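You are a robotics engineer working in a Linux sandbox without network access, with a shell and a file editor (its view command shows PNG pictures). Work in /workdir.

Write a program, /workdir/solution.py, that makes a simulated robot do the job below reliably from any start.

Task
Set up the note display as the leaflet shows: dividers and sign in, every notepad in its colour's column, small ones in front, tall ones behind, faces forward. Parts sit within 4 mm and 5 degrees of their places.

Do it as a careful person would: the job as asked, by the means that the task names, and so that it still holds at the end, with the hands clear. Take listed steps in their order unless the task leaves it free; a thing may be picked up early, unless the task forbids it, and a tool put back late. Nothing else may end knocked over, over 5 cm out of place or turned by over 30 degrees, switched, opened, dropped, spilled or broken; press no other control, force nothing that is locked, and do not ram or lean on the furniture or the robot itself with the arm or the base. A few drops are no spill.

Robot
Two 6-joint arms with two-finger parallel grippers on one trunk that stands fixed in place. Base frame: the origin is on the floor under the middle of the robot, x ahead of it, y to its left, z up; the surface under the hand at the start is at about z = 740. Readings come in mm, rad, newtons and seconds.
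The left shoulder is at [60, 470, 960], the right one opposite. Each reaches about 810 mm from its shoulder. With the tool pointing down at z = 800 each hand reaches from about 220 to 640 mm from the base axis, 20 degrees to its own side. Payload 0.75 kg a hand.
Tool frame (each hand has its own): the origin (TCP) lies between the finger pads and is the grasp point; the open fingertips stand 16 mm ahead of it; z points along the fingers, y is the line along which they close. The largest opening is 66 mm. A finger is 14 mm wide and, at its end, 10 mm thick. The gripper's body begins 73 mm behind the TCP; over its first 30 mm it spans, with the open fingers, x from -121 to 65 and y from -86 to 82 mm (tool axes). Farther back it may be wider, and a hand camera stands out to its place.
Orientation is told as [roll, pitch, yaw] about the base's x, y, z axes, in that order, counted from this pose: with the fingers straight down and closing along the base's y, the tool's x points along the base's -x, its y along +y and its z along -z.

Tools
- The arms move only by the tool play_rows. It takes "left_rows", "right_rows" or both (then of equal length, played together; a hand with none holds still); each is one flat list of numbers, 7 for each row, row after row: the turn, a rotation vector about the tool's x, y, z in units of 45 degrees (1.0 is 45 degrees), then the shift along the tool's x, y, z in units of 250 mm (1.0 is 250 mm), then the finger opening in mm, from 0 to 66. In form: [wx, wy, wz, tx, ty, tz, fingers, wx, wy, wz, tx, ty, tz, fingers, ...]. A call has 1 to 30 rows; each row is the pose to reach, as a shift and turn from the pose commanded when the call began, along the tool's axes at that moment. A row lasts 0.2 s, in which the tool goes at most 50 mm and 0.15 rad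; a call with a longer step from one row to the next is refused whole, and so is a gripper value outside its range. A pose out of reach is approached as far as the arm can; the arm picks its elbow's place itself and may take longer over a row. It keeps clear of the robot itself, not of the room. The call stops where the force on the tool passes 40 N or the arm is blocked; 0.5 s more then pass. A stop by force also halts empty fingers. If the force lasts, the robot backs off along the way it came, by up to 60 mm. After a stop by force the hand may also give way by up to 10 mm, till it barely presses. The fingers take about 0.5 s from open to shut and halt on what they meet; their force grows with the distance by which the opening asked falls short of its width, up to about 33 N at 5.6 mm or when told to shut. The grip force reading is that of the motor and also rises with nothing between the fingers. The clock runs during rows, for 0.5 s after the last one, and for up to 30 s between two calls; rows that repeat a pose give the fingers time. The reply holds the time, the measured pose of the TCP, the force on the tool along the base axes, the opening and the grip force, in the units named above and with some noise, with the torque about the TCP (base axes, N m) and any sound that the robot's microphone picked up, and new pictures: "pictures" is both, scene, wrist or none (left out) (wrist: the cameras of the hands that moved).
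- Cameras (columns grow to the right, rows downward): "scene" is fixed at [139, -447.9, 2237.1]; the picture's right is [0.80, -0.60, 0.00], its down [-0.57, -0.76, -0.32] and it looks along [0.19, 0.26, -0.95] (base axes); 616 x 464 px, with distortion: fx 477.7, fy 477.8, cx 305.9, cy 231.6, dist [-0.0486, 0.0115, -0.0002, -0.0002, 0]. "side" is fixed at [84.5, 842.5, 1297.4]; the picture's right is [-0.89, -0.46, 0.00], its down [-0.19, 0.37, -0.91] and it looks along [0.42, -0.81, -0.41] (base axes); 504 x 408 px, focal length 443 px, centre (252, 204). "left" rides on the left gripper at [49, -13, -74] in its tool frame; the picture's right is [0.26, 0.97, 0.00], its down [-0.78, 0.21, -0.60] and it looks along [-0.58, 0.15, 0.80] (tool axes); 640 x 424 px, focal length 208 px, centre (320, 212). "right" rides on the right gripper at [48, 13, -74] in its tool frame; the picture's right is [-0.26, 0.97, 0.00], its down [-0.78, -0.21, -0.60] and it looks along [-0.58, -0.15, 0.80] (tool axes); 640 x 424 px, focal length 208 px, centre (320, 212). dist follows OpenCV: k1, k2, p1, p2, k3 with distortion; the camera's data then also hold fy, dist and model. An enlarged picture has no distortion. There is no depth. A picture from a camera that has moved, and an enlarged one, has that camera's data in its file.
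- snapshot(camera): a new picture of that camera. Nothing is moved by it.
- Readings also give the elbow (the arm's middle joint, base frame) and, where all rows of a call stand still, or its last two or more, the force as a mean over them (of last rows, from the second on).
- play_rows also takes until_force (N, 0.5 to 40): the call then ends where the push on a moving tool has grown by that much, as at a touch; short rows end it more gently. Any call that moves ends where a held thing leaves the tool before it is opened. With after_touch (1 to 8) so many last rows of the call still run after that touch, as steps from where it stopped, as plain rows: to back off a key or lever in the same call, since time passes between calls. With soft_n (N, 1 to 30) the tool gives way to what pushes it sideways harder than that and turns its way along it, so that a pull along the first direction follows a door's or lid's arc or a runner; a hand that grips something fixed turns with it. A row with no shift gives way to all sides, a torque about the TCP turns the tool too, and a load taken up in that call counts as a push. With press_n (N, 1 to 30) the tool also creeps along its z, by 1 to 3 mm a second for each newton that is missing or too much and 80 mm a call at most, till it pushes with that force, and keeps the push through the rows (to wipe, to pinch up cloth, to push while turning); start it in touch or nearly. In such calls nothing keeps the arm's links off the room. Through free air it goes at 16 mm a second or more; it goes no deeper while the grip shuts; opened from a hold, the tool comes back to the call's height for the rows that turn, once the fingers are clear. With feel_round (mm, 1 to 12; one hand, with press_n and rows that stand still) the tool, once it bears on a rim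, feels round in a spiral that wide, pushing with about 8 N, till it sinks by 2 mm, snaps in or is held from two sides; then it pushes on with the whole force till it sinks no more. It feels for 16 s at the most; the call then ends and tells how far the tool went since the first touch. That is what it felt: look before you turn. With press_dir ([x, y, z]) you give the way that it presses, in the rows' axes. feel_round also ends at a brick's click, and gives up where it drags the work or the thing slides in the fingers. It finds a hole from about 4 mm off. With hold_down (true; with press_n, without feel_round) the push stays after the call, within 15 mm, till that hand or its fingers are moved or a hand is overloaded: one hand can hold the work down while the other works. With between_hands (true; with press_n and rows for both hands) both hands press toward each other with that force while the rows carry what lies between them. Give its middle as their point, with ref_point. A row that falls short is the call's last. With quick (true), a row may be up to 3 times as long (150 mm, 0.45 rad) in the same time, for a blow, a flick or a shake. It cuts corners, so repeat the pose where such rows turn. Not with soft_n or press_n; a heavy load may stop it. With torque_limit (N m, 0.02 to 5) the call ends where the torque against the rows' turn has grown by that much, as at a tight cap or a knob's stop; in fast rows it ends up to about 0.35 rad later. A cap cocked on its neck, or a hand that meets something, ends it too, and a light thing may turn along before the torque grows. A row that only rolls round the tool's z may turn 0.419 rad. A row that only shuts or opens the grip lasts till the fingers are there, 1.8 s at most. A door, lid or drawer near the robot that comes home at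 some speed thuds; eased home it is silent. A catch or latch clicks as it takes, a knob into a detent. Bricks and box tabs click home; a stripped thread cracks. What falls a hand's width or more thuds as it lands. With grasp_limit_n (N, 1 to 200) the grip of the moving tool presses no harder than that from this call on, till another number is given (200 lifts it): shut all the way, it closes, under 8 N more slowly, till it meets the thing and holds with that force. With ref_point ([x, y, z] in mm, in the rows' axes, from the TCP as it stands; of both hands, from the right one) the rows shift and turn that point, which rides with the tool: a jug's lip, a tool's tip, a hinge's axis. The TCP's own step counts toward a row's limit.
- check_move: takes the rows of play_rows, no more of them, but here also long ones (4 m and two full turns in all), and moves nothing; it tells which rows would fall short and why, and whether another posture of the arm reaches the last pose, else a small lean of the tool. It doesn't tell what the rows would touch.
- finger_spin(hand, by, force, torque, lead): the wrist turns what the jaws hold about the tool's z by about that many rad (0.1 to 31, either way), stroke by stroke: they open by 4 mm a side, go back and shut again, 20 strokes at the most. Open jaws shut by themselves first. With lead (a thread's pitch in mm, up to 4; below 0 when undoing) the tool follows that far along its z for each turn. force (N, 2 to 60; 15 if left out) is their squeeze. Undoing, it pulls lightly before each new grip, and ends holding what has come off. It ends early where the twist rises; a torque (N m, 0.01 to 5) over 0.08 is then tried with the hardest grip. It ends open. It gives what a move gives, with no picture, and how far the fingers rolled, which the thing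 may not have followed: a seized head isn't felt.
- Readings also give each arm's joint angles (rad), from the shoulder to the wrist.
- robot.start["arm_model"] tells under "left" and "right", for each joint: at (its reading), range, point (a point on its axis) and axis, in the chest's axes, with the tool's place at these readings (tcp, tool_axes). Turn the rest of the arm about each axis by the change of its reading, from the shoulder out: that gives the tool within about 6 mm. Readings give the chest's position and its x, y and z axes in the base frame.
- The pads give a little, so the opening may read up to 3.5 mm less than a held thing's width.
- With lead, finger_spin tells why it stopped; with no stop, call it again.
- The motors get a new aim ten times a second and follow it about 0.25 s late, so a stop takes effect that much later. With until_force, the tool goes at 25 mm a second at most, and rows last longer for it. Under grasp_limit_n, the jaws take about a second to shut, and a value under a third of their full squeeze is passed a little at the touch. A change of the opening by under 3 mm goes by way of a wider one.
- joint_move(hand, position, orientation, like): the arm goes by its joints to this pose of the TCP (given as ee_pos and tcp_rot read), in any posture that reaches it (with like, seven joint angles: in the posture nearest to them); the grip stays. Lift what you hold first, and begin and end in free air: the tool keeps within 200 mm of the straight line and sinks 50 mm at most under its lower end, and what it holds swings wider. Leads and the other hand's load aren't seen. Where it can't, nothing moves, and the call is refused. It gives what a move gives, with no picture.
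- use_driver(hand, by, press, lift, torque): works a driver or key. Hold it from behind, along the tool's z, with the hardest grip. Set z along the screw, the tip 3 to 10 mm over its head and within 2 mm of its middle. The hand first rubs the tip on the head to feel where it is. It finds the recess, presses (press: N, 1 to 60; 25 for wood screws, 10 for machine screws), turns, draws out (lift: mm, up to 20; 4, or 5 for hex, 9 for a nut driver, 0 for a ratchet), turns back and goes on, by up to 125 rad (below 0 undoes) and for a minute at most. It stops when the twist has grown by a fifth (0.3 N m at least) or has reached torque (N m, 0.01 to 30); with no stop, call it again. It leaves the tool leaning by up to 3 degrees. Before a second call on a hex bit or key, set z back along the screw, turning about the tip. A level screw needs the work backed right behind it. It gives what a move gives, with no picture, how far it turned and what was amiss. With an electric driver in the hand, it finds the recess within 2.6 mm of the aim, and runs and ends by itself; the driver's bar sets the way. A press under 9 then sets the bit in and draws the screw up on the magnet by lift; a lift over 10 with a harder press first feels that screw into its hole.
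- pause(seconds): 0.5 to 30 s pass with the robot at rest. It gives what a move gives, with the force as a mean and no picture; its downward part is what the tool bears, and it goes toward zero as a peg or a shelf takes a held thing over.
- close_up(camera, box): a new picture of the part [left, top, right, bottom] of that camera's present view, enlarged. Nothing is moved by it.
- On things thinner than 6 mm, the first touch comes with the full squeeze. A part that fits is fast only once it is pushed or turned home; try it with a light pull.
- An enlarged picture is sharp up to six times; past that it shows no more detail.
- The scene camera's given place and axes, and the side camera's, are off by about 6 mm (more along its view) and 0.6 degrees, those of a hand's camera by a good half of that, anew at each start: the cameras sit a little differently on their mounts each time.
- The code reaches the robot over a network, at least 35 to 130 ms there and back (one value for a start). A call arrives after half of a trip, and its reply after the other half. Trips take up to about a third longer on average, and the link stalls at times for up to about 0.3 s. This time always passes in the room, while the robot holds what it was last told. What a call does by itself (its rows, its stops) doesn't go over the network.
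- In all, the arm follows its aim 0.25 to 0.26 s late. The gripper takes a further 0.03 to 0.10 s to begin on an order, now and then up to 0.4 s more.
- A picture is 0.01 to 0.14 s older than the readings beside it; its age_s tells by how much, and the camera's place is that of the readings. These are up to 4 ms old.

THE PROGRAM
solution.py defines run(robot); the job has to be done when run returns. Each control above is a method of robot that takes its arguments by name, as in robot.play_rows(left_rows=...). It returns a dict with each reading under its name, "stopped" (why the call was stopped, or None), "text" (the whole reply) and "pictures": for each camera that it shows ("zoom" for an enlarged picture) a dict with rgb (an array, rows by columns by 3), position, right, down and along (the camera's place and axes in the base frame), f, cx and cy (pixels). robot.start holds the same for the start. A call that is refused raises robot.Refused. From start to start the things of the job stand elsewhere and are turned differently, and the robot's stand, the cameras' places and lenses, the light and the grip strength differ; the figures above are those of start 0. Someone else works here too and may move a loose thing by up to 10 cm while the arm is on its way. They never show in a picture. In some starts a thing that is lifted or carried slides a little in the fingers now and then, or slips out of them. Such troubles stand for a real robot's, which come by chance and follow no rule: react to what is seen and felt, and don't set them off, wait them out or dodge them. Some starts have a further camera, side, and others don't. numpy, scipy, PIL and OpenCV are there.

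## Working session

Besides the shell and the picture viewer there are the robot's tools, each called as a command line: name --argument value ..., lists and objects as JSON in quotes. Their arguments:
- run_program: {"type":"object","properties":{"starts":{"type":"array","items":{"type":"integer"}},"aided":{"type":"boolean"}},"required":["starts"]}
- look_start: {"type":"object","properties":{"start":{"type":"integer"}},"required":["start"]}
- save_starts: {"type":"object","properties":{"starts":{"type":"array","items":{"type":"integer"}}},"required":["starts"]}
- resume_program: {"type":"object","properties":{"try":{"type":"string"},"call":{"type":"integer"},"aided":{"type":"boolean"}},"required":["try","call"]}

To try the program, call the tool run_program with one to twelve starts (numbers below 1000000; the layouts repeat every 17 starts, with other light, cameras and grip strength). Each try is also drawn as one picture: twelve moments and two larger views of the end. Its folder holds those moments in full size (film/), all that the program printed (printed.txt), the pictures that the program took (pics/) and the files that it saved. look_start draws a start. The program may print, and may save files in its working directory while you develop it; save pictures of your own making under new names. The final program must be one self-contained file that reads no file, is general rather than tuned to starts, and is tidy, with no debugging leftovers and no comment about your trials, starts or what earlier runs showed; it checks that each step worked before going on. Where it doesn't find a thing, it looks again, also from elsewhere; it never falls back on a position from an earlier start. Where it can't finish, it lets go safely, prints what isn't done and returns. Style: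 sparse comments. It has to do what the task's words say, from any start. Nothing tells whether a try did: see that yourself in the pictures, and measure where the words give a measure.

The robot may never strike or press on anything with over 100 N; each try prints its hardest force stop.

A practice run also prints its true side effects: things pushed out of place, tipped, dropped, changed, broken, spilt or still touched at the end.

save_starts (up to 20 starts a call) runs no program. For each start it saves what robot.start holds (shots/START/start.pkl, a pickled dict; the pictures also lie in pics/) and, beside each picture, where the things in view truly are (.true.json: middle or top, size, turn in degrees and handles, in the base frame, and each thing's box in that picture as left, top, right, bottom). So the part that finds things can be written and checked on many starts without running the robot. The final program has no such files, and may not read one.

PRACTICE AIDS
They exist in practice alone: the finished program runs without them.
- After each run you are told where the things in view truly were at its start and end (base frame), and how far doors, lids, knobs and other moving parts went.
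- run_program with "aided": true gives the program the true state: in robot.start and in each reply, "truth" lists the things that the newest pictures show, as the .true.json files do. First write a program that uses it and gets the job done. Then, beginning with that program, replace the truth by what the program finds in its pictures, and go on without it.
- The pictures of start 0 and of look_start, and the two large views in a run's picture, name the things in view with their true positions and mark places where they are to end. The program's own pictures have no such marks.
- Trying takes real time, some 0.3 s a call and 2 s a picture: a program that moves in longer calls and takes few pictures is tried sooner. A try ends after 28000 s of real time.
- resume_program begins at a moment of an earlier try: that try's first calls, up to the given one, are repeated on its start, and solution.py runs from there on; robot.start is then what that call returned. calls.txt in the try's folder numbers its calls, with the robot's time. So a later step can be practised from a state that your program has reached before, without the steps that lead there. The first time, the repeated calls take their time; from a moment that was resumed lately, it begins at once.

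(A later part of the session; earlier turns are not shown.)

```bash
cd /workdir; mkdir -p v; cat > /tmp/a.py <<'E'
import pickle, json, numpy as np, cv2
ims=[]
for i in range(17):
    s=pickle.load(open(f'shots/{i}/start.pkl','rb'))
    im=s['pictures']['scene']['rgb'][:,:,::-1].copy()
    print(i,im.shape,s['pictures']['scene']['f'],s['pictures']['left']['f'],s['pictures']['left']['rgb'].shape, s['pictures']['right']['f'])
    im=cv2.resize(im,(616,464))
    cv2.putText(im,str(i),(5,25),0,0.8,(0,255,255),2)
    ims.append(im)
ims.append(ims[0]*0)
for k in range(3):
    g=np.vstack([np.hstack(ims[k*6+r*3:k*6+r*3+3]) for r in range(2)])
    cv2.imwrite(f'v/scenes{k}.png',g)
E
python3 /tmp/a.py
```

```text
0 (464, 616, 3) 477.7 208.2 (424, 640, 3) 208.2
1 (464, 616, 3) 350.8 208.2 (424, 640, 3) 208.2
2 (464, 616, 3) 350.8 208.2 (424, 640, 3) 208.2
3 (464, 616, 3) 483.5 208.2 (424, 640, 3) 208.2
4 (464, 616, 3) 446.7 208.2 (424, 640, 3) 208.2
5 (464, 616, 3) 434.2 208.2 (424, 640, 3) 208.2
6 (464, 616, 3) 405.5 208.2 (424, 640, 3) 208.2
7 (464, 616, 3) 337.1 208.2 (424, 640, 3) 208.2
8 (464, 616, 3) 328.3 208.2 (424, 640, 3) 208.2
9 (464, 616, 3) 341.3 208.2 (424, 640, 3) 208.2
10 (464, 616, 3) 483.7 208.2 (424, 640, 3) 208.2
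11 (464, 616, 3) 447.6 208.2 (424, 640, 3) 208.2
12 (464, 616, 3) 510.5 208.2 (424, 640, 3) 208.2
13 (464, 616, 3) 383.3 208.2 (424, 640, 3) 208.2
14 (464, 616, 3) 505.4 208.2 (424, 640, 3) 208.2
15 (464, 616, 3) 402.8 208.2 (424, 640, 3) 208.2
16 (464, 616, 3) 485.8 208.2 (424, 640, 3) 208.2
```

View /workdir/v/scenes0.png

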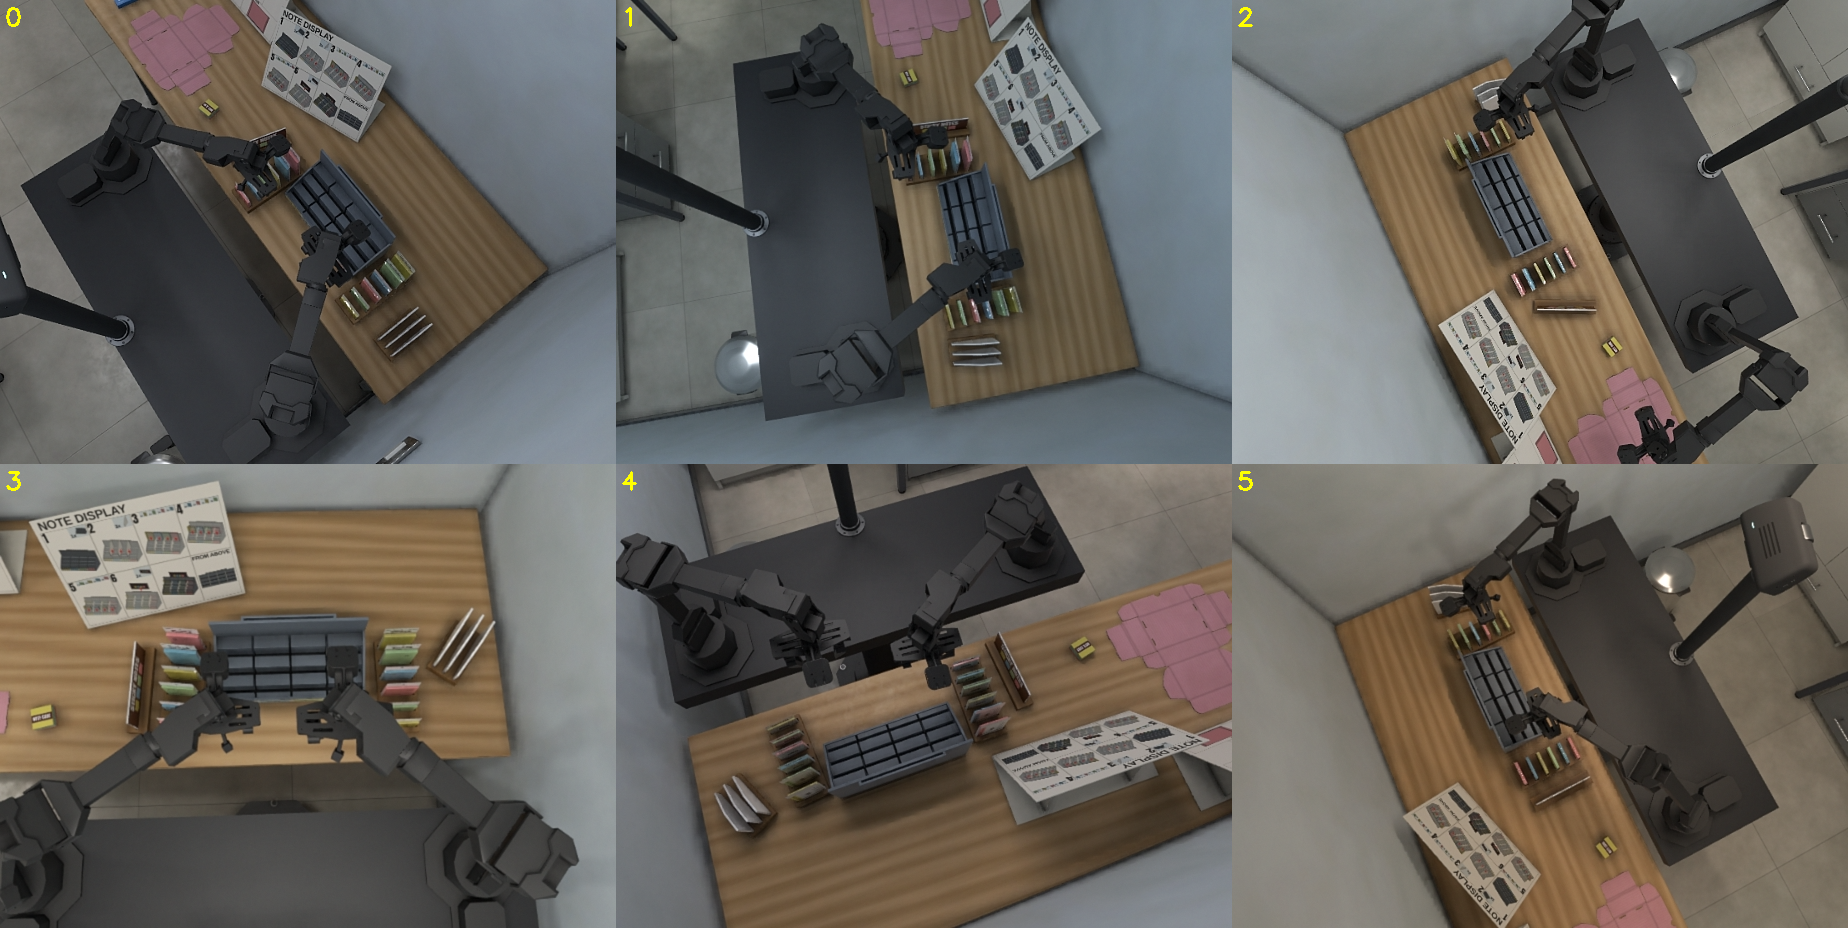

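```bash
cd /workdir; cat > solution.py <<'E'
import numpy as np, cv2
def run(robot):
    print([m for m in dir(robot) if not m.startswith('_')])
    r=robot.close_up(camera='scene',box=[20,10,260,170])
    print(r['text'])
    print({k:v for k,v in r['pictures']['zoom'].items() if k!='rgb'}, r['pictures']['zoom']['rgb'].shape)
    for b in ([30,50,140,125],[120,20,230,95],[60,95,170,170],[145,70,255,145],[200,140,380,260],[420,130,510,230],[120,150,220,280]):
        r=robot.close_up(camera='scene',box=b)
E
```

```text
(no output)
```

run_program --starts '[3]' --aided true

```text
start 3: the program ran to its end; ended at 1 s after 8 calls; force stops 0; side effects: none; picture: runs/002_start3/film.png
truly, at the start (base frame, mm): small bagged notepad middle [396.0, 186.0, 784.0], turned -96.0 degrees; small bagged notepad middle [436.0, 181.0, 784.0], turned -96.0 degrees; square bagged notepad middle [475.0, 177.0, 796.0], turned -96.0 degrees; square bagged notepad middle [515.0, 172.0, 796.0], turned -96.0 degrees; tall bagged notepad middle [555.0, 168.0, 812.0], turned -96.0 degrees; tall bagged notepad middle [595.0, 163.0, 812.0], turned -96.0 degrees; small bagged notepad middle [379.0, -353.0, 784.0], turned -90.0 degrees; small bagged notepad middle [419.0, -353.0, 784.0], turned -90.0 degrees; square bagged notepad middle [459.0, -353.0, 796.0], turned -90.0 degrees; square bagged notepad middle [499.0, -352.0, 796.0], turned -90.0 degrees; tall bagged notepad middle [539.0, -352.0, 812.0], turned -90.0 degrees; tall bagged notepad middle [579.0, -352.0, 812.0], turned -90.0 degrees; display divider middle [581.0, -489.0, 805.0], turned -125.0 degrees; display divider middle [564.0, -514.0, 805.0], turned -125.0 degrees; display divider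 middle [546.0, -538.0, 805.0], turned -125.0 degrees; header sign middle [490.0, 284.0, 788.0], turned -3.0 degrees
truly, at the end (base frame, mm): small bagged notepad middle [396.0, 186.0, 784.0], turned -96.0 degrees; small bagged notepad middle [436.0, 181.0, 784.0], turned -96.0 degrees; square bagged notepad middle [475.0, 177.0, 796.0], turned -96.0 degrees; square bagged notepad middle [515.0, 172.0, 796.0], turned -96.0 degrees; tall bagged notepad middle [555.0, 168.0, 812.0], turned -96.0 degrees; tall bagged notepad middle [595.0, 163.0, 812.0], turned -96.0 degrees; small bagged notepad middle [379.0, -353.0, 784.0], turned -90.0 degrees; small bagged notepad middle [419.0, -353.0, 784.0], turned -90.0 degrees; square bagged notepad middle [459.0, -353.0, 796.0], turned -90.0 degrees; square bagged notepad middle [499.0, -352.0, 796.0], turned -90.0 degrees; tall bagged notepad middle [539.0, -352.0, 812.0], turned -90.0 degrees; tall bagged notepad middle [579.0, -352.0, 812.0], turned -90.0 degrees; display divider middle [581.0, -489.0, 805.0], turned -125.0 degrees; display divider middle [564.0, -514.0, 805.0], turned -125.0 degrees; display divider middle [546.0, -538.0, 805.0], turned -125.0 degrees; header sign middle [490.0, 284.0, 788.0], turned -3.0 degrees
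['Refused', 'start']
2.49 times; it has an f, cx and cy of its own
{'position': array([ 184.6, -107.6, 1925. ]), 'right': array([-0.0353, -0.9994,  0.    ]), 'down': array([-0.971 ,  0.0343, -0.2368]), 'along': array([ 0.2367, -0.0083, -0.9716]), 'f': 1206.2, 'cx': 730.6, 'cy': 591.0, 'age_s': 0.108} (462, 616, 3)
```

```bash
cd /workdir; ls -R runs/002_start3; cat runs/002_start3/calls.txt; cat runs/002_start3/printed.txt | head -30
```

```text
runs/002_start3:
calls.txt
film
film.png
pics
printed.txt
solution.py

runs/002_start3/film:
00_0s.png
01_0s.png
02_0s.png
03_0s.png
04_0s.png
05_0s.png
06_1s.png
07_1s.png
08_1s.png
09_1s.png
10_1s.png
11_1s.png

runs/002_start3/pics:
000_left.json
000_left.png
000_right.json
000_right.png
000_scene.json
000_scene.png
000_side.json
000_side.png
001_zoom.json
001_zoom.png
002_zoom.json
002_zoom.png
003_zoom.json
003_zoom.png
004_zoom.json
004_zoom.png
005_zoom.json
005_zoom.png
006_zoom.json
006_zoom.png
007_zoom.json
007_zoom.png
008_zoom.json
008_zoom.png
1 0.1 s close_up
2 0.2 s close_up
3 0.3 s close_up
4 0.4 s close_up
5 0.5 s close_up
6 0.7 s close_up
7 0.8 s close_up
8 0.9 s close_up
['Refused', 'start']
2.49 times; it has an f, cx and cy of its own
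{'position': array([ 184.6, -107.6, 1925. ]), 'right': array([-0.0353, -0.9994,  0.    ]), 'down': array([-0.971 ,  0.0343, -0.2368]), 'along': array([ 0.2367, -0.0083, -0.9716]), 'f': 1206.2, 'cx': 730.6, 'cy': 591.0, 'age_s': 0.108} (462, 616, 3)
```

View /workdir/runs/002_start3/film.png

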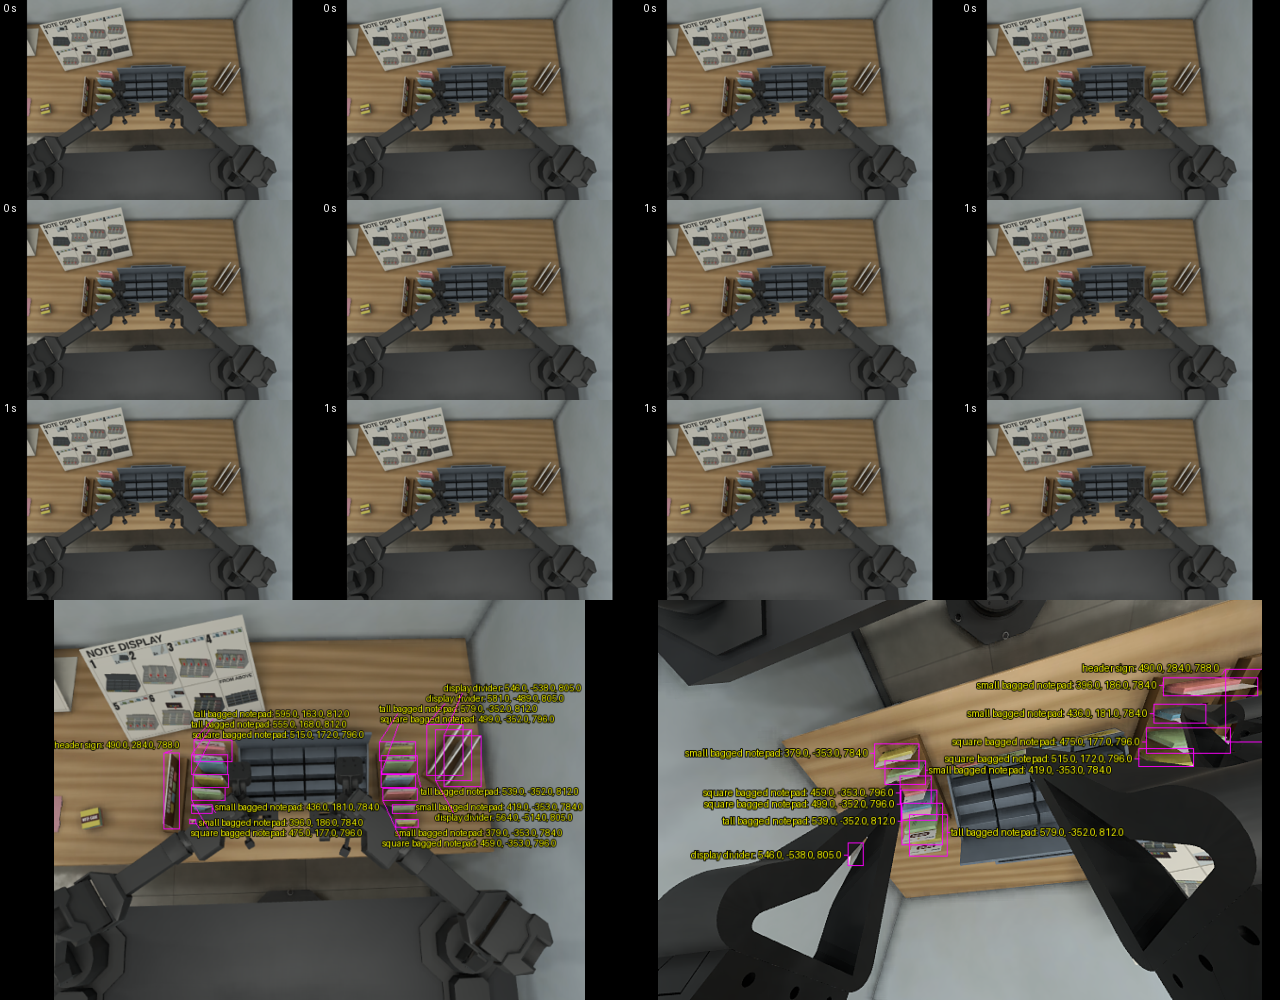

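```bash
cd /workdir; cat > mont.py <<'E'
import sys, cv2, numpy as np, os
def mont(files,out,cols=2,scale=1.0,label=True):
    ims=[cv2.imread(f) if isinstance(f,str) else f for f in files]
    ims=[cv2.resize(i,None,fx=scale,fy=scale,interpolation=cv2.INTER_AREA if scale<1 else cv2.INTER_CUBIC) if scale!=1 else i for i in ims]
    H=max(i.shape[0] for i in ims);W=max(i.shape[1] for i in ims)
    rows=(len(ims)+cols-1)//cols
    g=np.zeros((rows*H,cols*W,3),np.uint8)
    for k,i in enumerate(ims):
        r,c=divmod(k,cols); g[r*H:r*H+i.shape[0],c*W:c*W+i.shape[1]]=i
        if label and isinstance(files[k],str): cv2.putText(g,os.path.basename(files[k])[:-4],(c*W+3,r*H+14),0,0.45,(0,255,255),1)
    cv2.imwrite(out,g)
if __name__=='__main__':
    mont(sys.argv[4:],sys.argv[1],int(sys.argv[2]),float(sys.argv[3]))
E
python3 mont.py v/a.png 2 1.3 runs/002_start3/pics/00[2-5]_zoom.png;python3 mont.py v/b.png 2 1.3 runs/002_start3/pics/00[1678]_zoom.png
```

```text
(no output)
```

View /workdir/v/a.png

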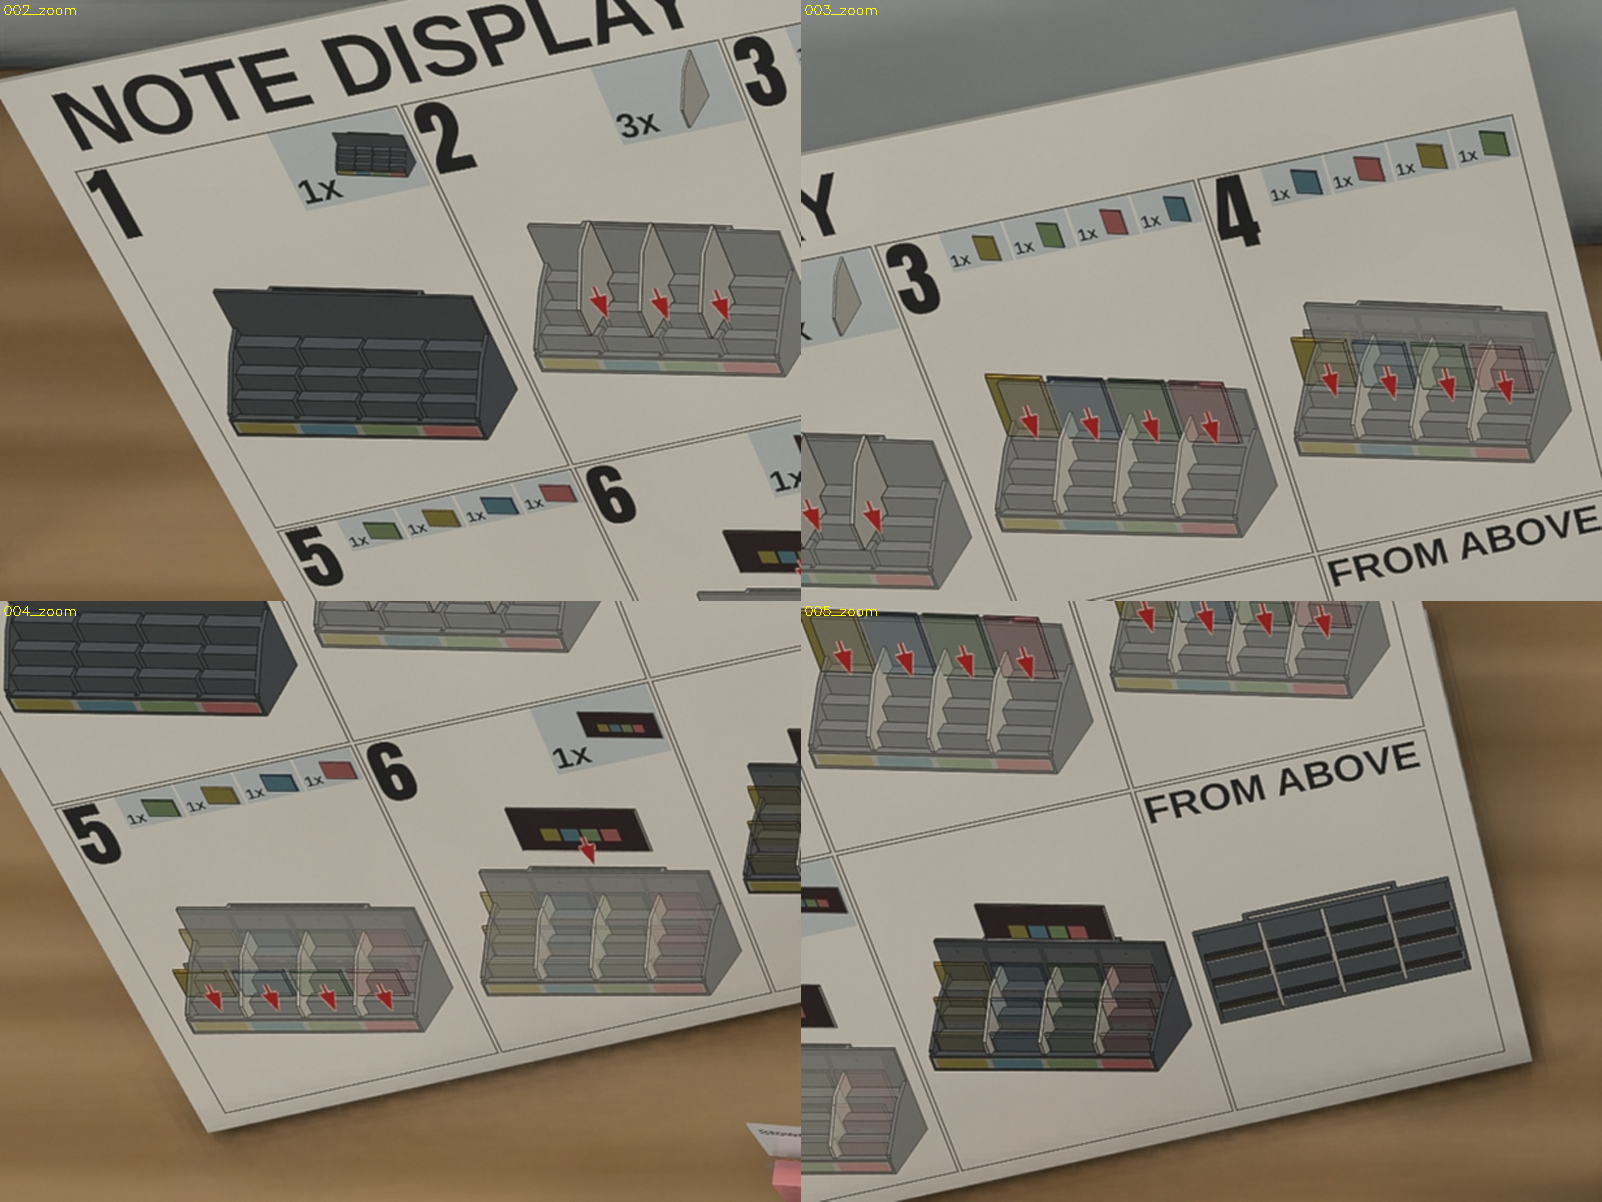

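View /workdir/v/b.png

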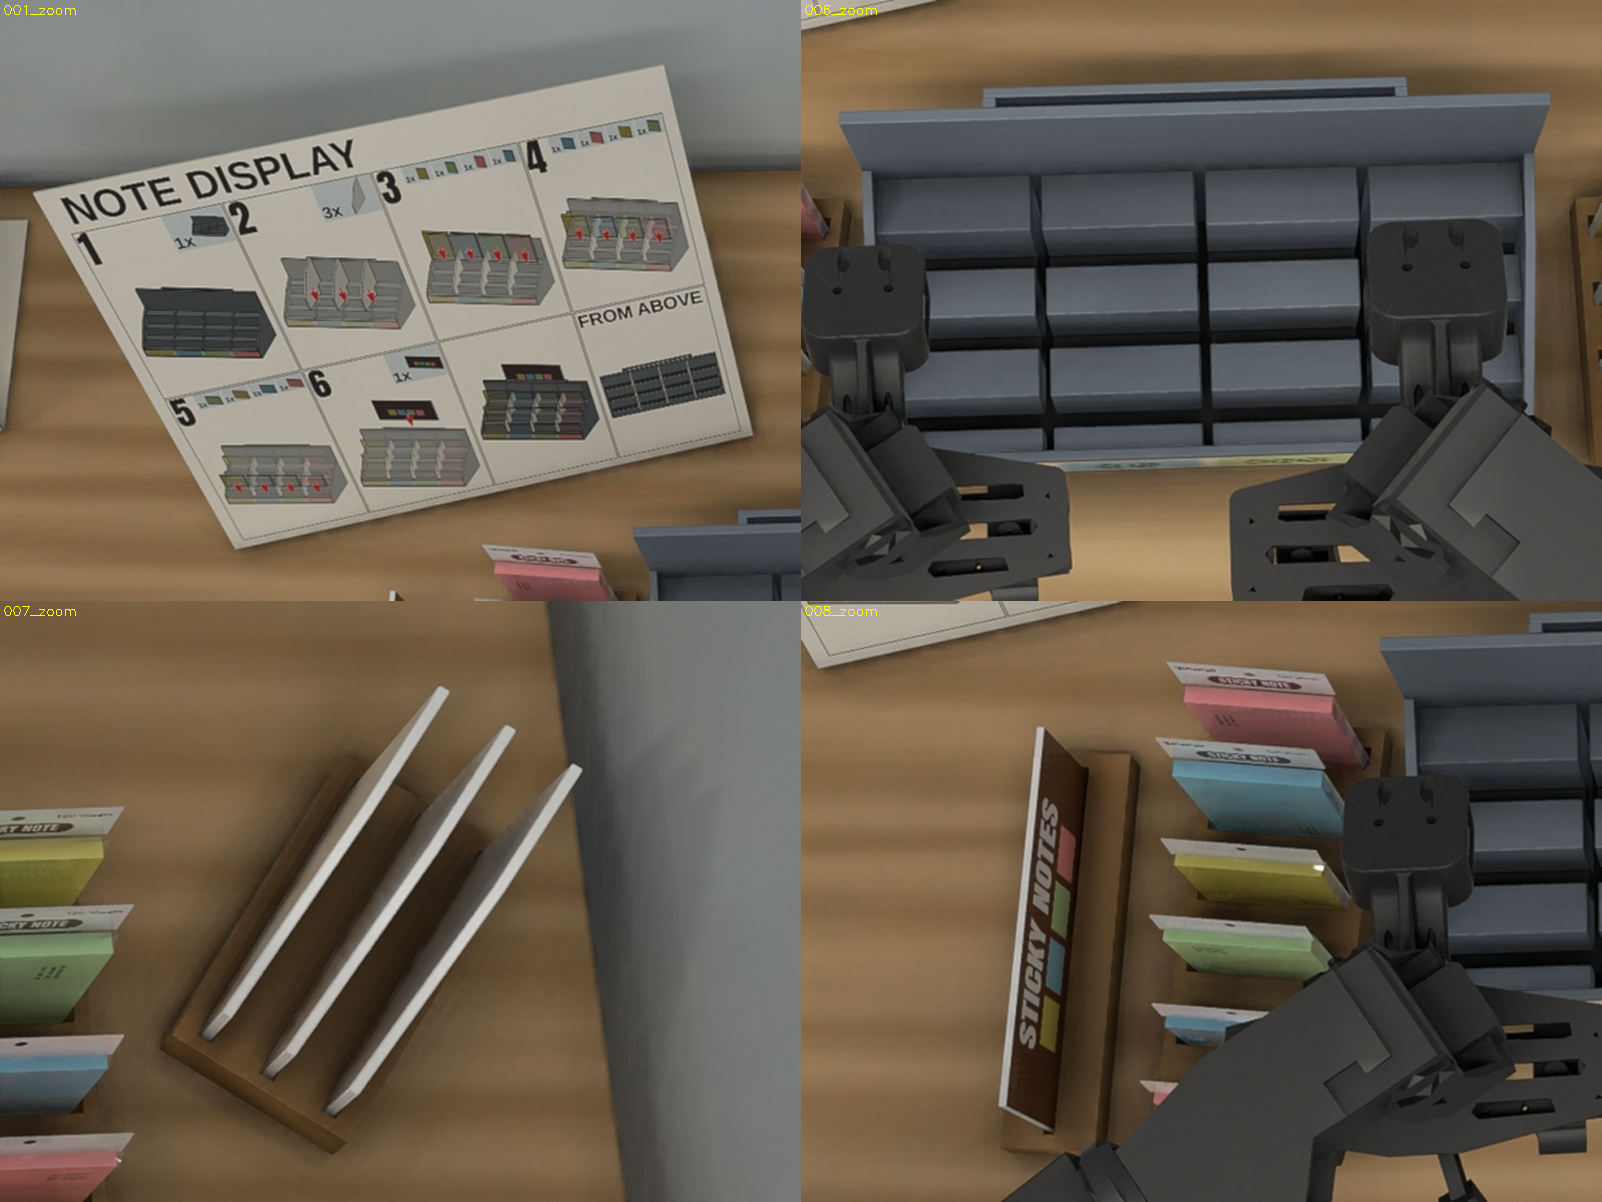

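```bash
cd /workdir; mkdir -p src; cat > src/x_base.py <<'E'
import numpy as np, cv2, pickle
from scipy.spatial.transform import Rotation as Rot
R0=np.diag([-1.,1,-1])
def rv(v): return Rot.from_rotvec(v).as_matrix()
def lg(R): return Rot.from_matrix(R).as_rotvec()
def Rx(a): return rv([np.radians(a),0,0])
def Ry(a): return rv([0,np.radians(a),0])
def Rz(a): return rv([0,0,np.radians(a)])
def rpy2R(r): return Rot.from_euler('xyz',r).as_matrix()@R0
def R2rpy(R): return Rot.from_matrix(R@R0).as_euler('xyz')
LOG=[]
class X:
    def __init__(s,robot):
        s.r=robot; s.last=robot.start; s.cmd={}; s.op={}
        for h in('left','right'):
            s.cmd[h]=s.meas(h); s.op[h]=66
        s.n=0
    def meas(s,h): return np.array(s.last[h+'_ee_pos']),rpy2R(s.last[h+'_tcp_rot'])
    def call(s,name,tag='',**k):
        r=getattr(s.r,name)(**k); s.n+=1
        if 'left_ee_pos' in r or 'right_ee_pos' in r: s.last={**s.last,**r}
        LOG.append(dict(n=s.n,name=name,tag=tag,args=k,cmd=dict(s.cmd),rep={a:b for a,b in r.items() if a!='pictures'}))
        return r
    def jm(s,h,p,R,**k):
        s.cmd[h]=(np.array(p,float),R)
        return s.call('joint_move',hand=h,position=[float(v) for v in p],orientation=[float(v) for v in R2rpy(R)],**k)
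    def go(s,h,p=None,R=None,op=None,step=30,astep=0.12,hold=1,tag='',**k):
        p0,Ra=s.cmd[h]; p=p0 if p is None else np.array(p,float); R=Ra if R is None else R
        if op is not None: s.op[h]=op
        d=Ra.T@(p-p0); w=lg(Ra.T@R)
        n=int(max(1,np.ceil(np.linalg.norm(d)/step),np.ceil(np.linalg.norm(w)/astep)))
        if n+hold>30:
            s.go(h,(p+p0)/2,Ra@rv(w/2),step=step,astep=astep,hold=0); return s.go(h,p,R,step=step,astep=astep,hold=hold,tag=tag,**k)
        rows=[]
        for i in list(range(1,n+1))+[n]*hold: rows+=list(w*i/n/(np.pi/4))+list(d*i/n/250)+[s.op[h]]
        s.cmd[h]=(p,R)
        r=s.call('play_rows',tag=tag,**{h+'_rows':[float(v) for v in rows]},**k)
        pm,Rm=s.meas(h)
        print(s.n,tag,h,'cmd',np.round(p,1),'err',np.round(pm-p,1),np.round(np.degrees(lg(Rm@R.T)),2),'F',r[h+'_ft_force'],'op',r[h+'_opening'],r['stopped'])
        return r
    def save(s): pickle.dump(LOG,open('log.pkl','wb'))
E
cat > /tmp/e.py <<'E'
def run(robot):
    x=X(robot)
    r=x.jm('left',[330,420,1050],R0); print(r['text'])
    r=x.jm('right',[330,-420,1050],R0); print(r['text'])
    x.call('snapshot',camera='scene')
    x.call('close_up',camera='scene',box=[200,130,380,265])
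    r=x.go('right',[400,-90,1000],R0,pictures='wrist'); print(r['text'])
    x.go('right',[380,-90,920],Ry(15)@R0,pictures='wrist')
    x.go('right',[480,-90,980],Ry(15)@R0,pictures='wrist')
    x.go('right',[460,-150,980],Rz(60)@R0,pictures='wrist')
    x.go('right',[460,-200,960],Rz(90)@R0,pictures='wrist')
    x.call('close_up',camera='side',box=[130,20,430,270])
    x.go('right',[460,-400,980],Rz(90)@R0,pictures='wrist')
    x.go('right',[500,-500,960],Rz(0)@R0,pictures='wrist')
    x.go('right',[540,-420,960],Rz(-90)@R0,pictures='wrist')
    x.go('left',[430,170,980],Rz(-90)@R0,pictures='wrist')
    x.go('left',[430,250,980],Rz(0)@R0,pictures='wrist')
    x.save()
E
cat src/x_base.py /tmp/e.py > solution.py
```

```text
(no output)
```

run_program --starts '[3]' --aided true

```text
start 3: the program ran to its end; ended at 31 s after 15 calls; force stops 0; side effects: none; picture: runs/003_start3/film.png
truly, at the start (base frame, mm): small bagged notepad middle [396.0, 186.0, 784.0], turned -96.0 degrees; small bagged notepad middle [436.0, 181.0, 784.0], turned -96.0 degrees; square bagged notepad middle [475.0, 177.0, 796.0], turned -96.0 degrees; square bagged notepad middle [515.0, 172.0, 796.0], turned -96.0 degrees; tall bagged notepad middle [555.0, 168.0, 812.0], turned -96.0 degrees; tall bagged notepad middle [595.0, 163.0, 812.0], turned -96.0 degrees; small bagged notepad middle [379.0, -353.0, 784.0], turned -90.0 degrees; small bagged notepad middle [419.0, -353.0, 784.0], turned -90.0 degrees; square bagged notepad middle [459.0, -353.0, 796.0], turned -90.0 degrees; square bagged notepad middle [499.0, -352.0, 796.0], turned -90.0 degrees; tall bagged notepad middle [539.0, -352.0, 812.0], turned -90.0 degrees; tall bagged notepad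 middle [579.0, -352.0, 812.0], turned -90.0 degrees; display divider middle [581.0, -489.0, 805.0], turned -125.0 degrees; display divider middle [564.0, -514.0, 805.0], turned -125.0 degrees; display divider middle [546.0, -538.0, 805.0], turned -125.0 degrees; header sign middle [490.0, 284.0, 788.0], turned -3.0 degrees
truly, at the end (base frame, mm): small bagged notepad middle [396.0, 186.0, 784.0], turned -96.0 degrees; small bagged notepad middle [436.0, 181.0, 784.0], turned -96.0 degrees; square bagged notepad middle [475.0, 177.0, 796.0], turned -96.0 degrees; square bagged notepad middle [515.0, 172.0, 796.0], turned -96.0 degrees; tall bagged notepad middle [555.0, 168.0, 812.0], turned -96.0 degrees; tall bagged notepad middle [595.0, 163.0, 812.0], turned -96.0 degrees; small bagged notepad middle [379.0, -353.0, 784.0], turned -90.0 degrees; small bagged notepad middle [419.0, -353.0, 784.0], turned -90.0 degrees; square bagged notepad middle [459.0, -353.0, 796.0], turned -90.0 degrees; square bagged notepad middle [499.0, -352.0, 796.0], turned -90.0 degrees; tall bagged notepad middle [539.0, -352.0, 812.0], turned -90.0 degrees; tall bagged notepad middle [579.0, -352.0, 812.0], turned -90.0 degrees; display divider middle [581.0, -489.0, 805.0], turned -125.0 degrees; display divider middle [564.0, -514.0, 805.0], turned -125.0 degrees; display divider middle [546.0, -538.0, 805.0], turned -125.0 degrees; header sign middle [490.0, 284.0, 788.0], turned -3.0 degrees
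os: [331.5, 419.2, 1043.0]
left_tcp_rot: [0.005, 0.03, 0.002]
left_ft_force: [9.0, -3.2, 3.7]
left_ft_torque: [0.07, 0.37, 0.05]
left_opening: 66.2
left_finger_force: 0.1
left_joint angles: [0.183, -0.251, 0.0, 1.897, 0.0, 1.525, 0.185]
left_elbow: [43.8, 471.6, 1263.7]
right_ee_pos: [331.7, -418.0, 1044.0]
right_tcp_rot: [-0.004, 0.026, 0.0]
right_ft_force: [11.9, 2.9, 5.2]
right_ft_torque: [0.02, 0.37, -0.04]
right_opening: 66.1
right_finger_force: 0.1
right_joint angles: [0.188, -0.251, 0.0, 1.895, 0.002, 1.525, 0.187]
right_elbow: [41.7, -474.2, 1269.8]
chest position: [-0.1, 0.1, 960.0]
chest axes: [[1.0, -0.0001, 0.0], [0.0001, 1.0, 0.0], [0.0, 0.0, 1.0]]
5  right cmd [ 400.  -90. 1000.] err [-1.  -0.8 -7.9] [-0.69  0.51  0.12] F [-14.6, -18.4, -7.0] op 66.1 None
clock: 6.9
left_ee_pos: [331.2, 419.5, 1042.9]
left_tcp_rot: [0.005, 0.03, 0.002]
left_ft_force: [9.4, -1.5, 2.9]
left_ft_torque: [0.04, 0.27, 0.0]
left_opening: 66.2
left_finger_force: 0.0
left_joint angles: [0.183, -0.251, 0.0, 1.899, 0.0, 1.525, 0.185]
left_elbow: [43.6, 472.6, 1264.0]
right_ee_pos: [399.0, -90.8, 992.1]
right_tcp_rot: [-0.012, 0.009, 0.002]
right_ft_force: [-14.6, -18.4, -7.0]
right_ft_torque: [0.25, -0.32, 0.02]
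right_opening: 66.1
right_finger_force: 0.1
right_joint angles: [0.841, 0.569, 0.0, 0.965, 0.0, 1.625, 0.84]
right_elbow: [202.5, -311.9, 1179.9]
right joints allow a turn about the tool's z of: [2.094, -3.84]
chest position: [-0.1, 0.1, 960.0]
chest axes: [[1.0, 0.0, 0.0], [0.0, 1.0, 0.0], [0.0, 0.0, 1.0]]
6  right cmd [380. -90. 920.] err [-1.3  0.5 -2.6] [-0.5   0.01  0.02] F [2.9, 4.9, 6.7] op 66.1 None
7  right cmd [480. -90. 980.] err [-40.    0.5 -29.5] [-0.39  0.13  0.1 ] F [-12.3, -9.9, -2.1] op 66.1 None
8  right cmd [ 460. -150.  980.] err [-41.1  -1.3 -44.6] [-1.87  2.14 -0.03] F [13.0, 12.6, 1.2] op 66.1 None
9  right cmd [ 460. -200.  960.] err [-42.2  -1.  -40.7] [-1.49  1.89 -0.13] F [14.9, 11.7, 0.5] op 66.1 None
11  right cmd [ 460. -400.  980.] err [-40.7  -0.4 -34.8] [-0.28  1.66 -0.11] F [14.0, 4.1, 0.2] op 66.1 None
12  right cmd [ 500. -500.  960.] err [-42.3  -0.1 -28.6] [0.11 0.86 0.63] F [-13.2, 1.9, -1.8] op 66.1 None
13  right cmd [ 540. -420.  960.] err [-42.8  -2.2 -30.1] [-0.23  0.8  -0.07] F [-16.5, -3.0, -1.7] op 66.1 None
14  left cmd [430. 170. 980.] err [-0.4  2.8 -5.7] [0.51 0.52 0.22] F [-11.6, 10.8, -5.3] op 66.2 None
15  left cmd [430. 250. 980.] err [ -0.4  -0.1 -16.9] [ 1.32  2.   -0.31] F [12.8, -8.3, 1.4] op 66.2 None
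```

```bash
cd /workdir; ls runs/*/pics | tail -40
```

```text
007_zoom.json
007_zoom.png
008_zoom.json
008_zoom.png

runs/003_start3/pics:
000_left.json
000_left.png
000_right.json
000_right.png
000_scene.json
000_scene.png
000_side.json
000_side.png
003_scene.json
003_scene.png
004_zoom.json
004_zoom.png
005_right.json
005_right.png
006_right.json
006_right.png
007_right.json
007_right.png
009_right.json
009_right.png
010_right.json
010_right.png
011_zoom.json
011_zoom.png
012_right.json
012_right.png
014_right.json
014_right.png
015_right.json
015_right.png
017_left.json
017_left.png
018_left.json
018_left.png
```

```bash
cd /workdir; P=runs/003_start3/pics; python3 mont.py v/a.png 3 1 $P/004_zoom.png $P/005_right.png $P/006_right.png $P/007_right.png $P/009_right.png $P/010_right.png $P/011_zoom.png $P/012_right.png $P/014_right.png $P/015_right.png $P/017_left.png $P/018_left.png; cat runs/003_start3/calls.txt
```

```text
1 1.9 s joint_move
2 3.5 s joint_move
3 3.6 s snapshot
4 3.7 s close_up
5 6.9 s play_rows
6 8.3 s play_rows
7 9.6 s play_rows
8 12.3 s play_rows
9 14.2 s play_rows
10 14.3 s close_up
11 16.5 s play_rows
12 20.1 s play_rows
13 23.8 s play_rows
14 27.4 s play_rows
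15 31.0 s play_rows
```

View /workdir/v/a.png

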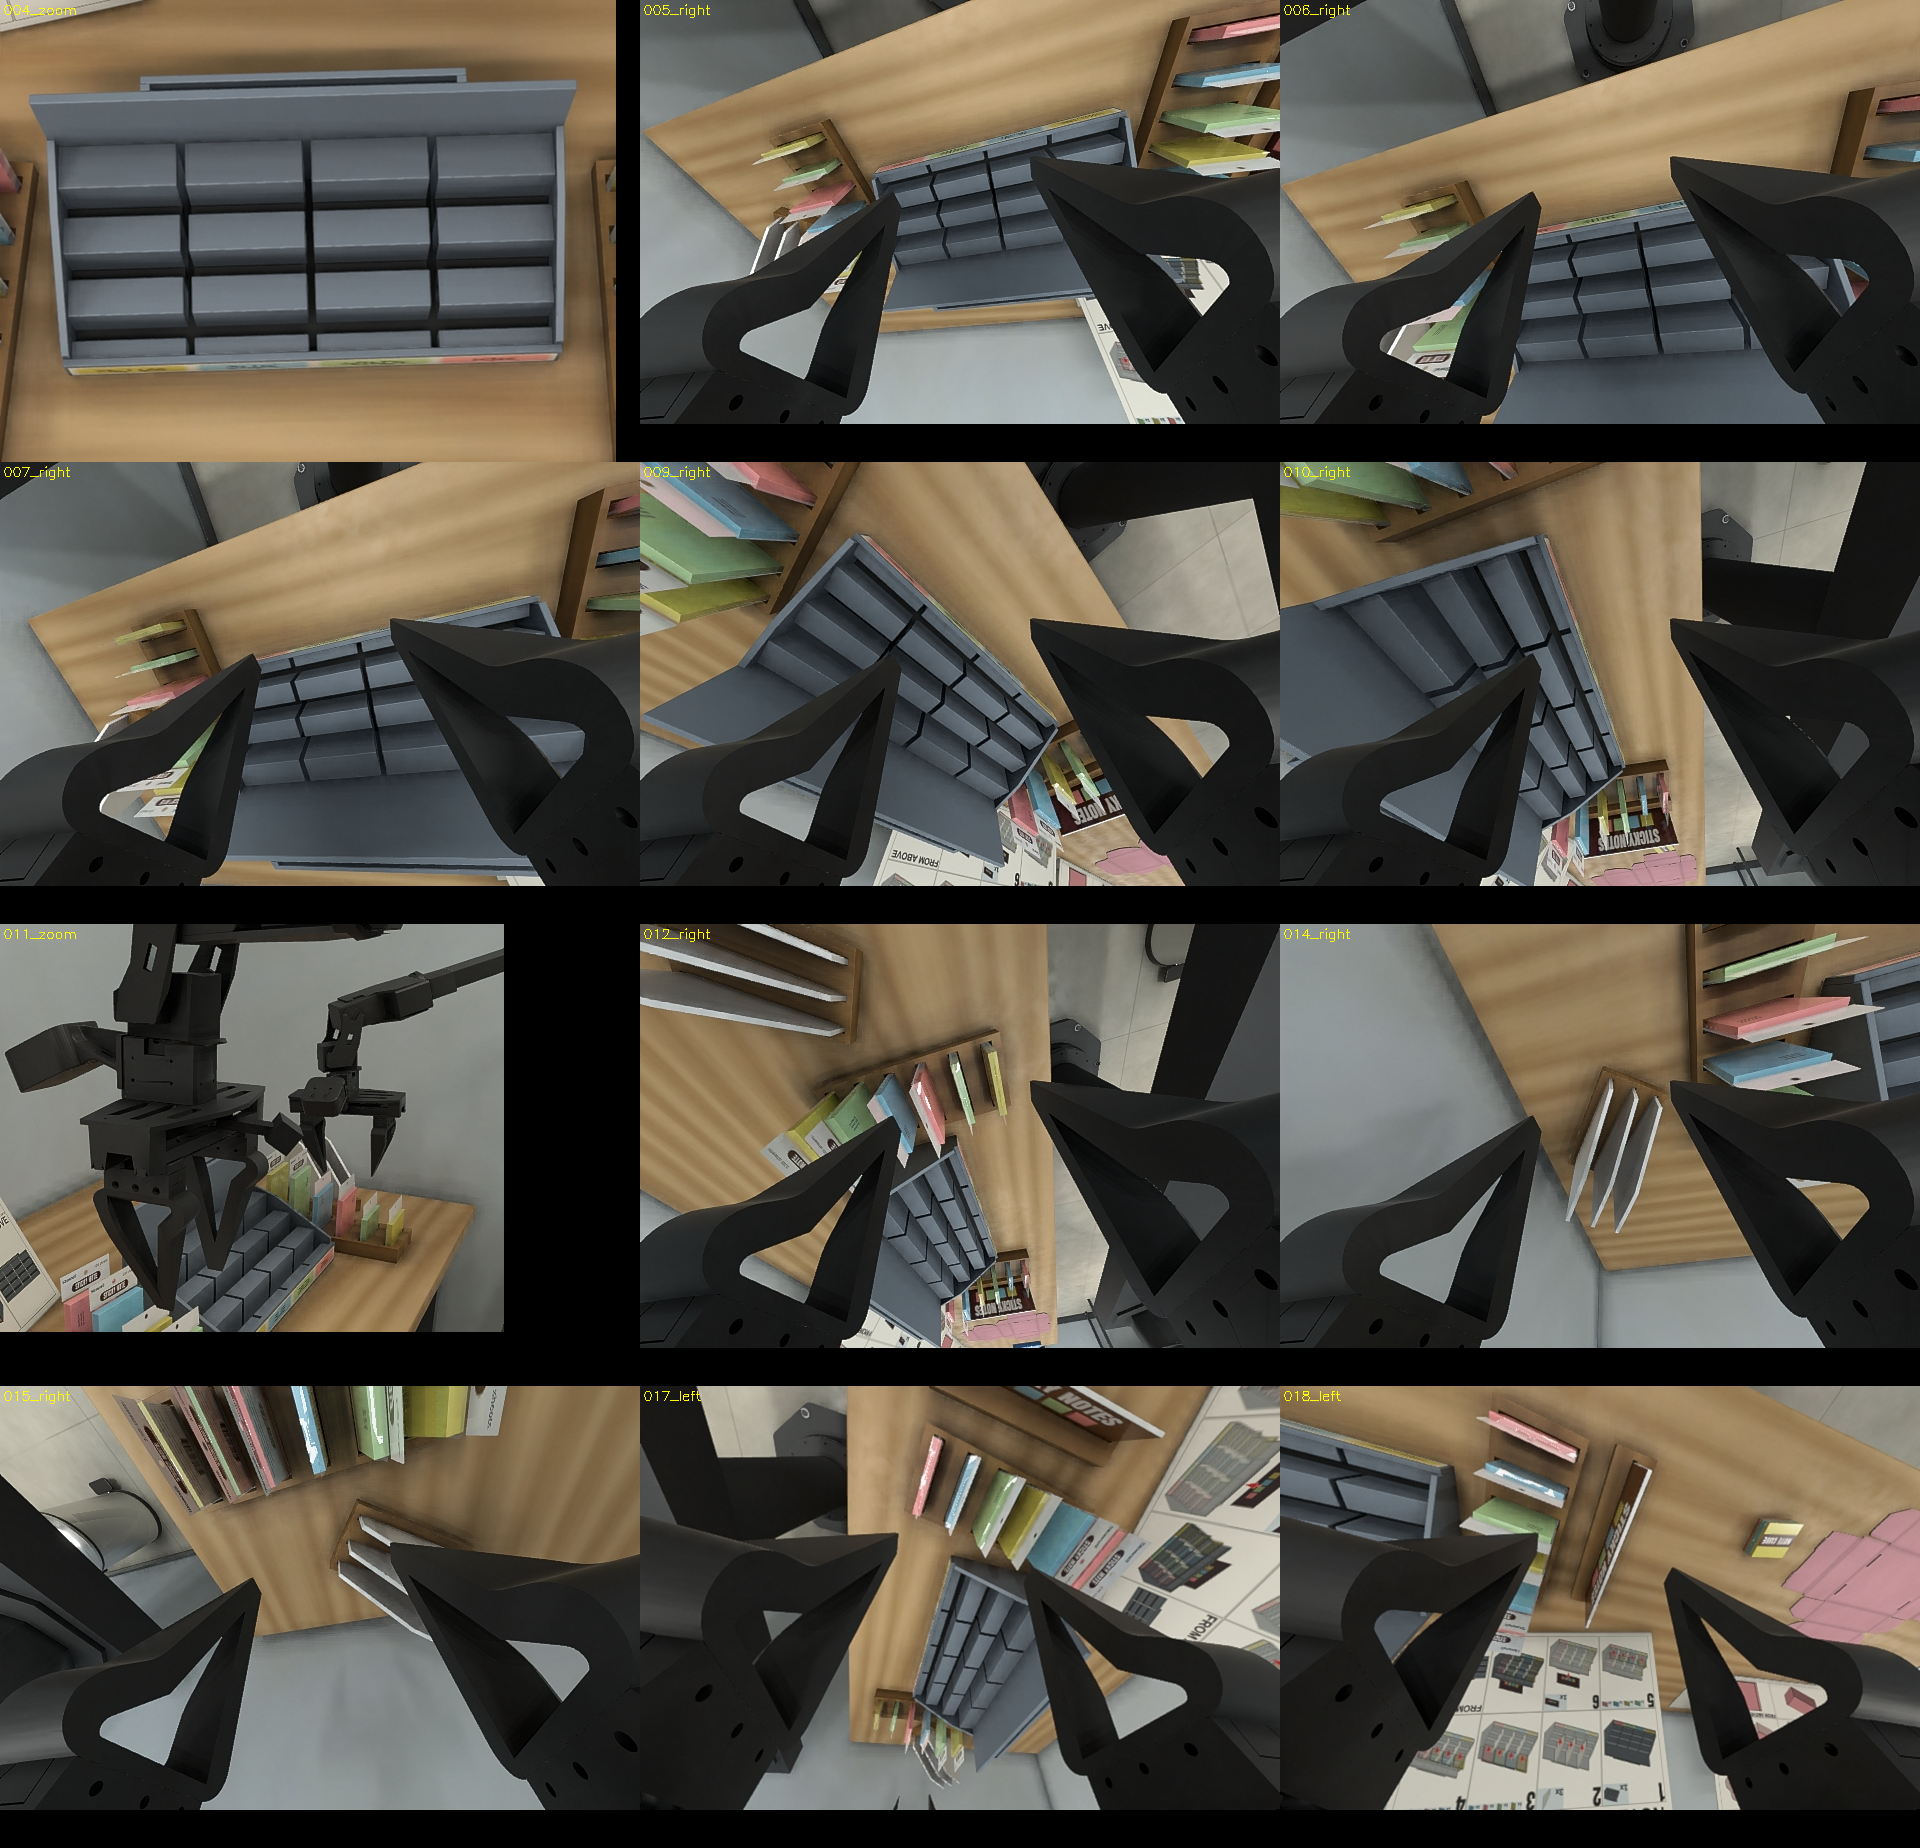

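```bash
cd /workdir; cat > vw.py <<'E'
import sys,cv2,numpy as np
def vw(f,out,sc=2.5,box=None,gamma=0.6,grid=20):
    im=cv2.imread(f) if isinstance(f,str) else f
    x0,y0,x1,y1=box or (0,0,im.shape[1],im.shape[0])
    im=im[y0:y1,x0:x1]
    im=(255*(im/255.)**gamma).astype(np.uint8)
    im=cv2.resize(im,None,fx=sc,fy=sc,interpolation=cv2.INTER_CUBIC)
    if grid:
        for x in range((x0//grid+1)*grid,x1,grid):
            u=int((x-x0+.5)*sc); cv2.line(im,(u,0),(u,6),(0,255,255),1); cv2.putText(im,str(x),(u-12,18),0,0.35,(0,255,255),1)
        for y in range((y0//grid+1)*grid,y1,grid):
            v=int((y-y0+.5)*sc); cv2.line(im,(0,v),(6,v),(0,255,255),1); cv2.putText(im,str(y),(8,v+4),0,0.35,(0,255,255),1)
    cv2.imwrite(out,im)
if __name__=='__main__':
    a=sys.argv
    vw(a[1],a[2],float(a[3]),[int(v) for v in a[4].split(',')] if len(a)>4 and a[4]!='-' else None,float(a[5]) if len(a)>5 else 0.6)
E
P=runs/003_start3/pics; python3 vw.py $P/004_zoom.png v/a.png 2.5 0,50,616,400 0.8;  python3 vw.py $P/009_right.png v/b.png 3 0,50,440,424 0.6; cat $P/004_zoom.json
```

```text
{"position": [184.6, -107.6, 1925.0], "right": [-0.0353, -0.9994, 0.0], "down": [-0.971, 0.0343, -0.2368], "along": [0.2367, -0.0083, -0.9716], "f": 1648.6, "cx": 362.4, "cy": 347.6, "age_s": 0.114}
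```

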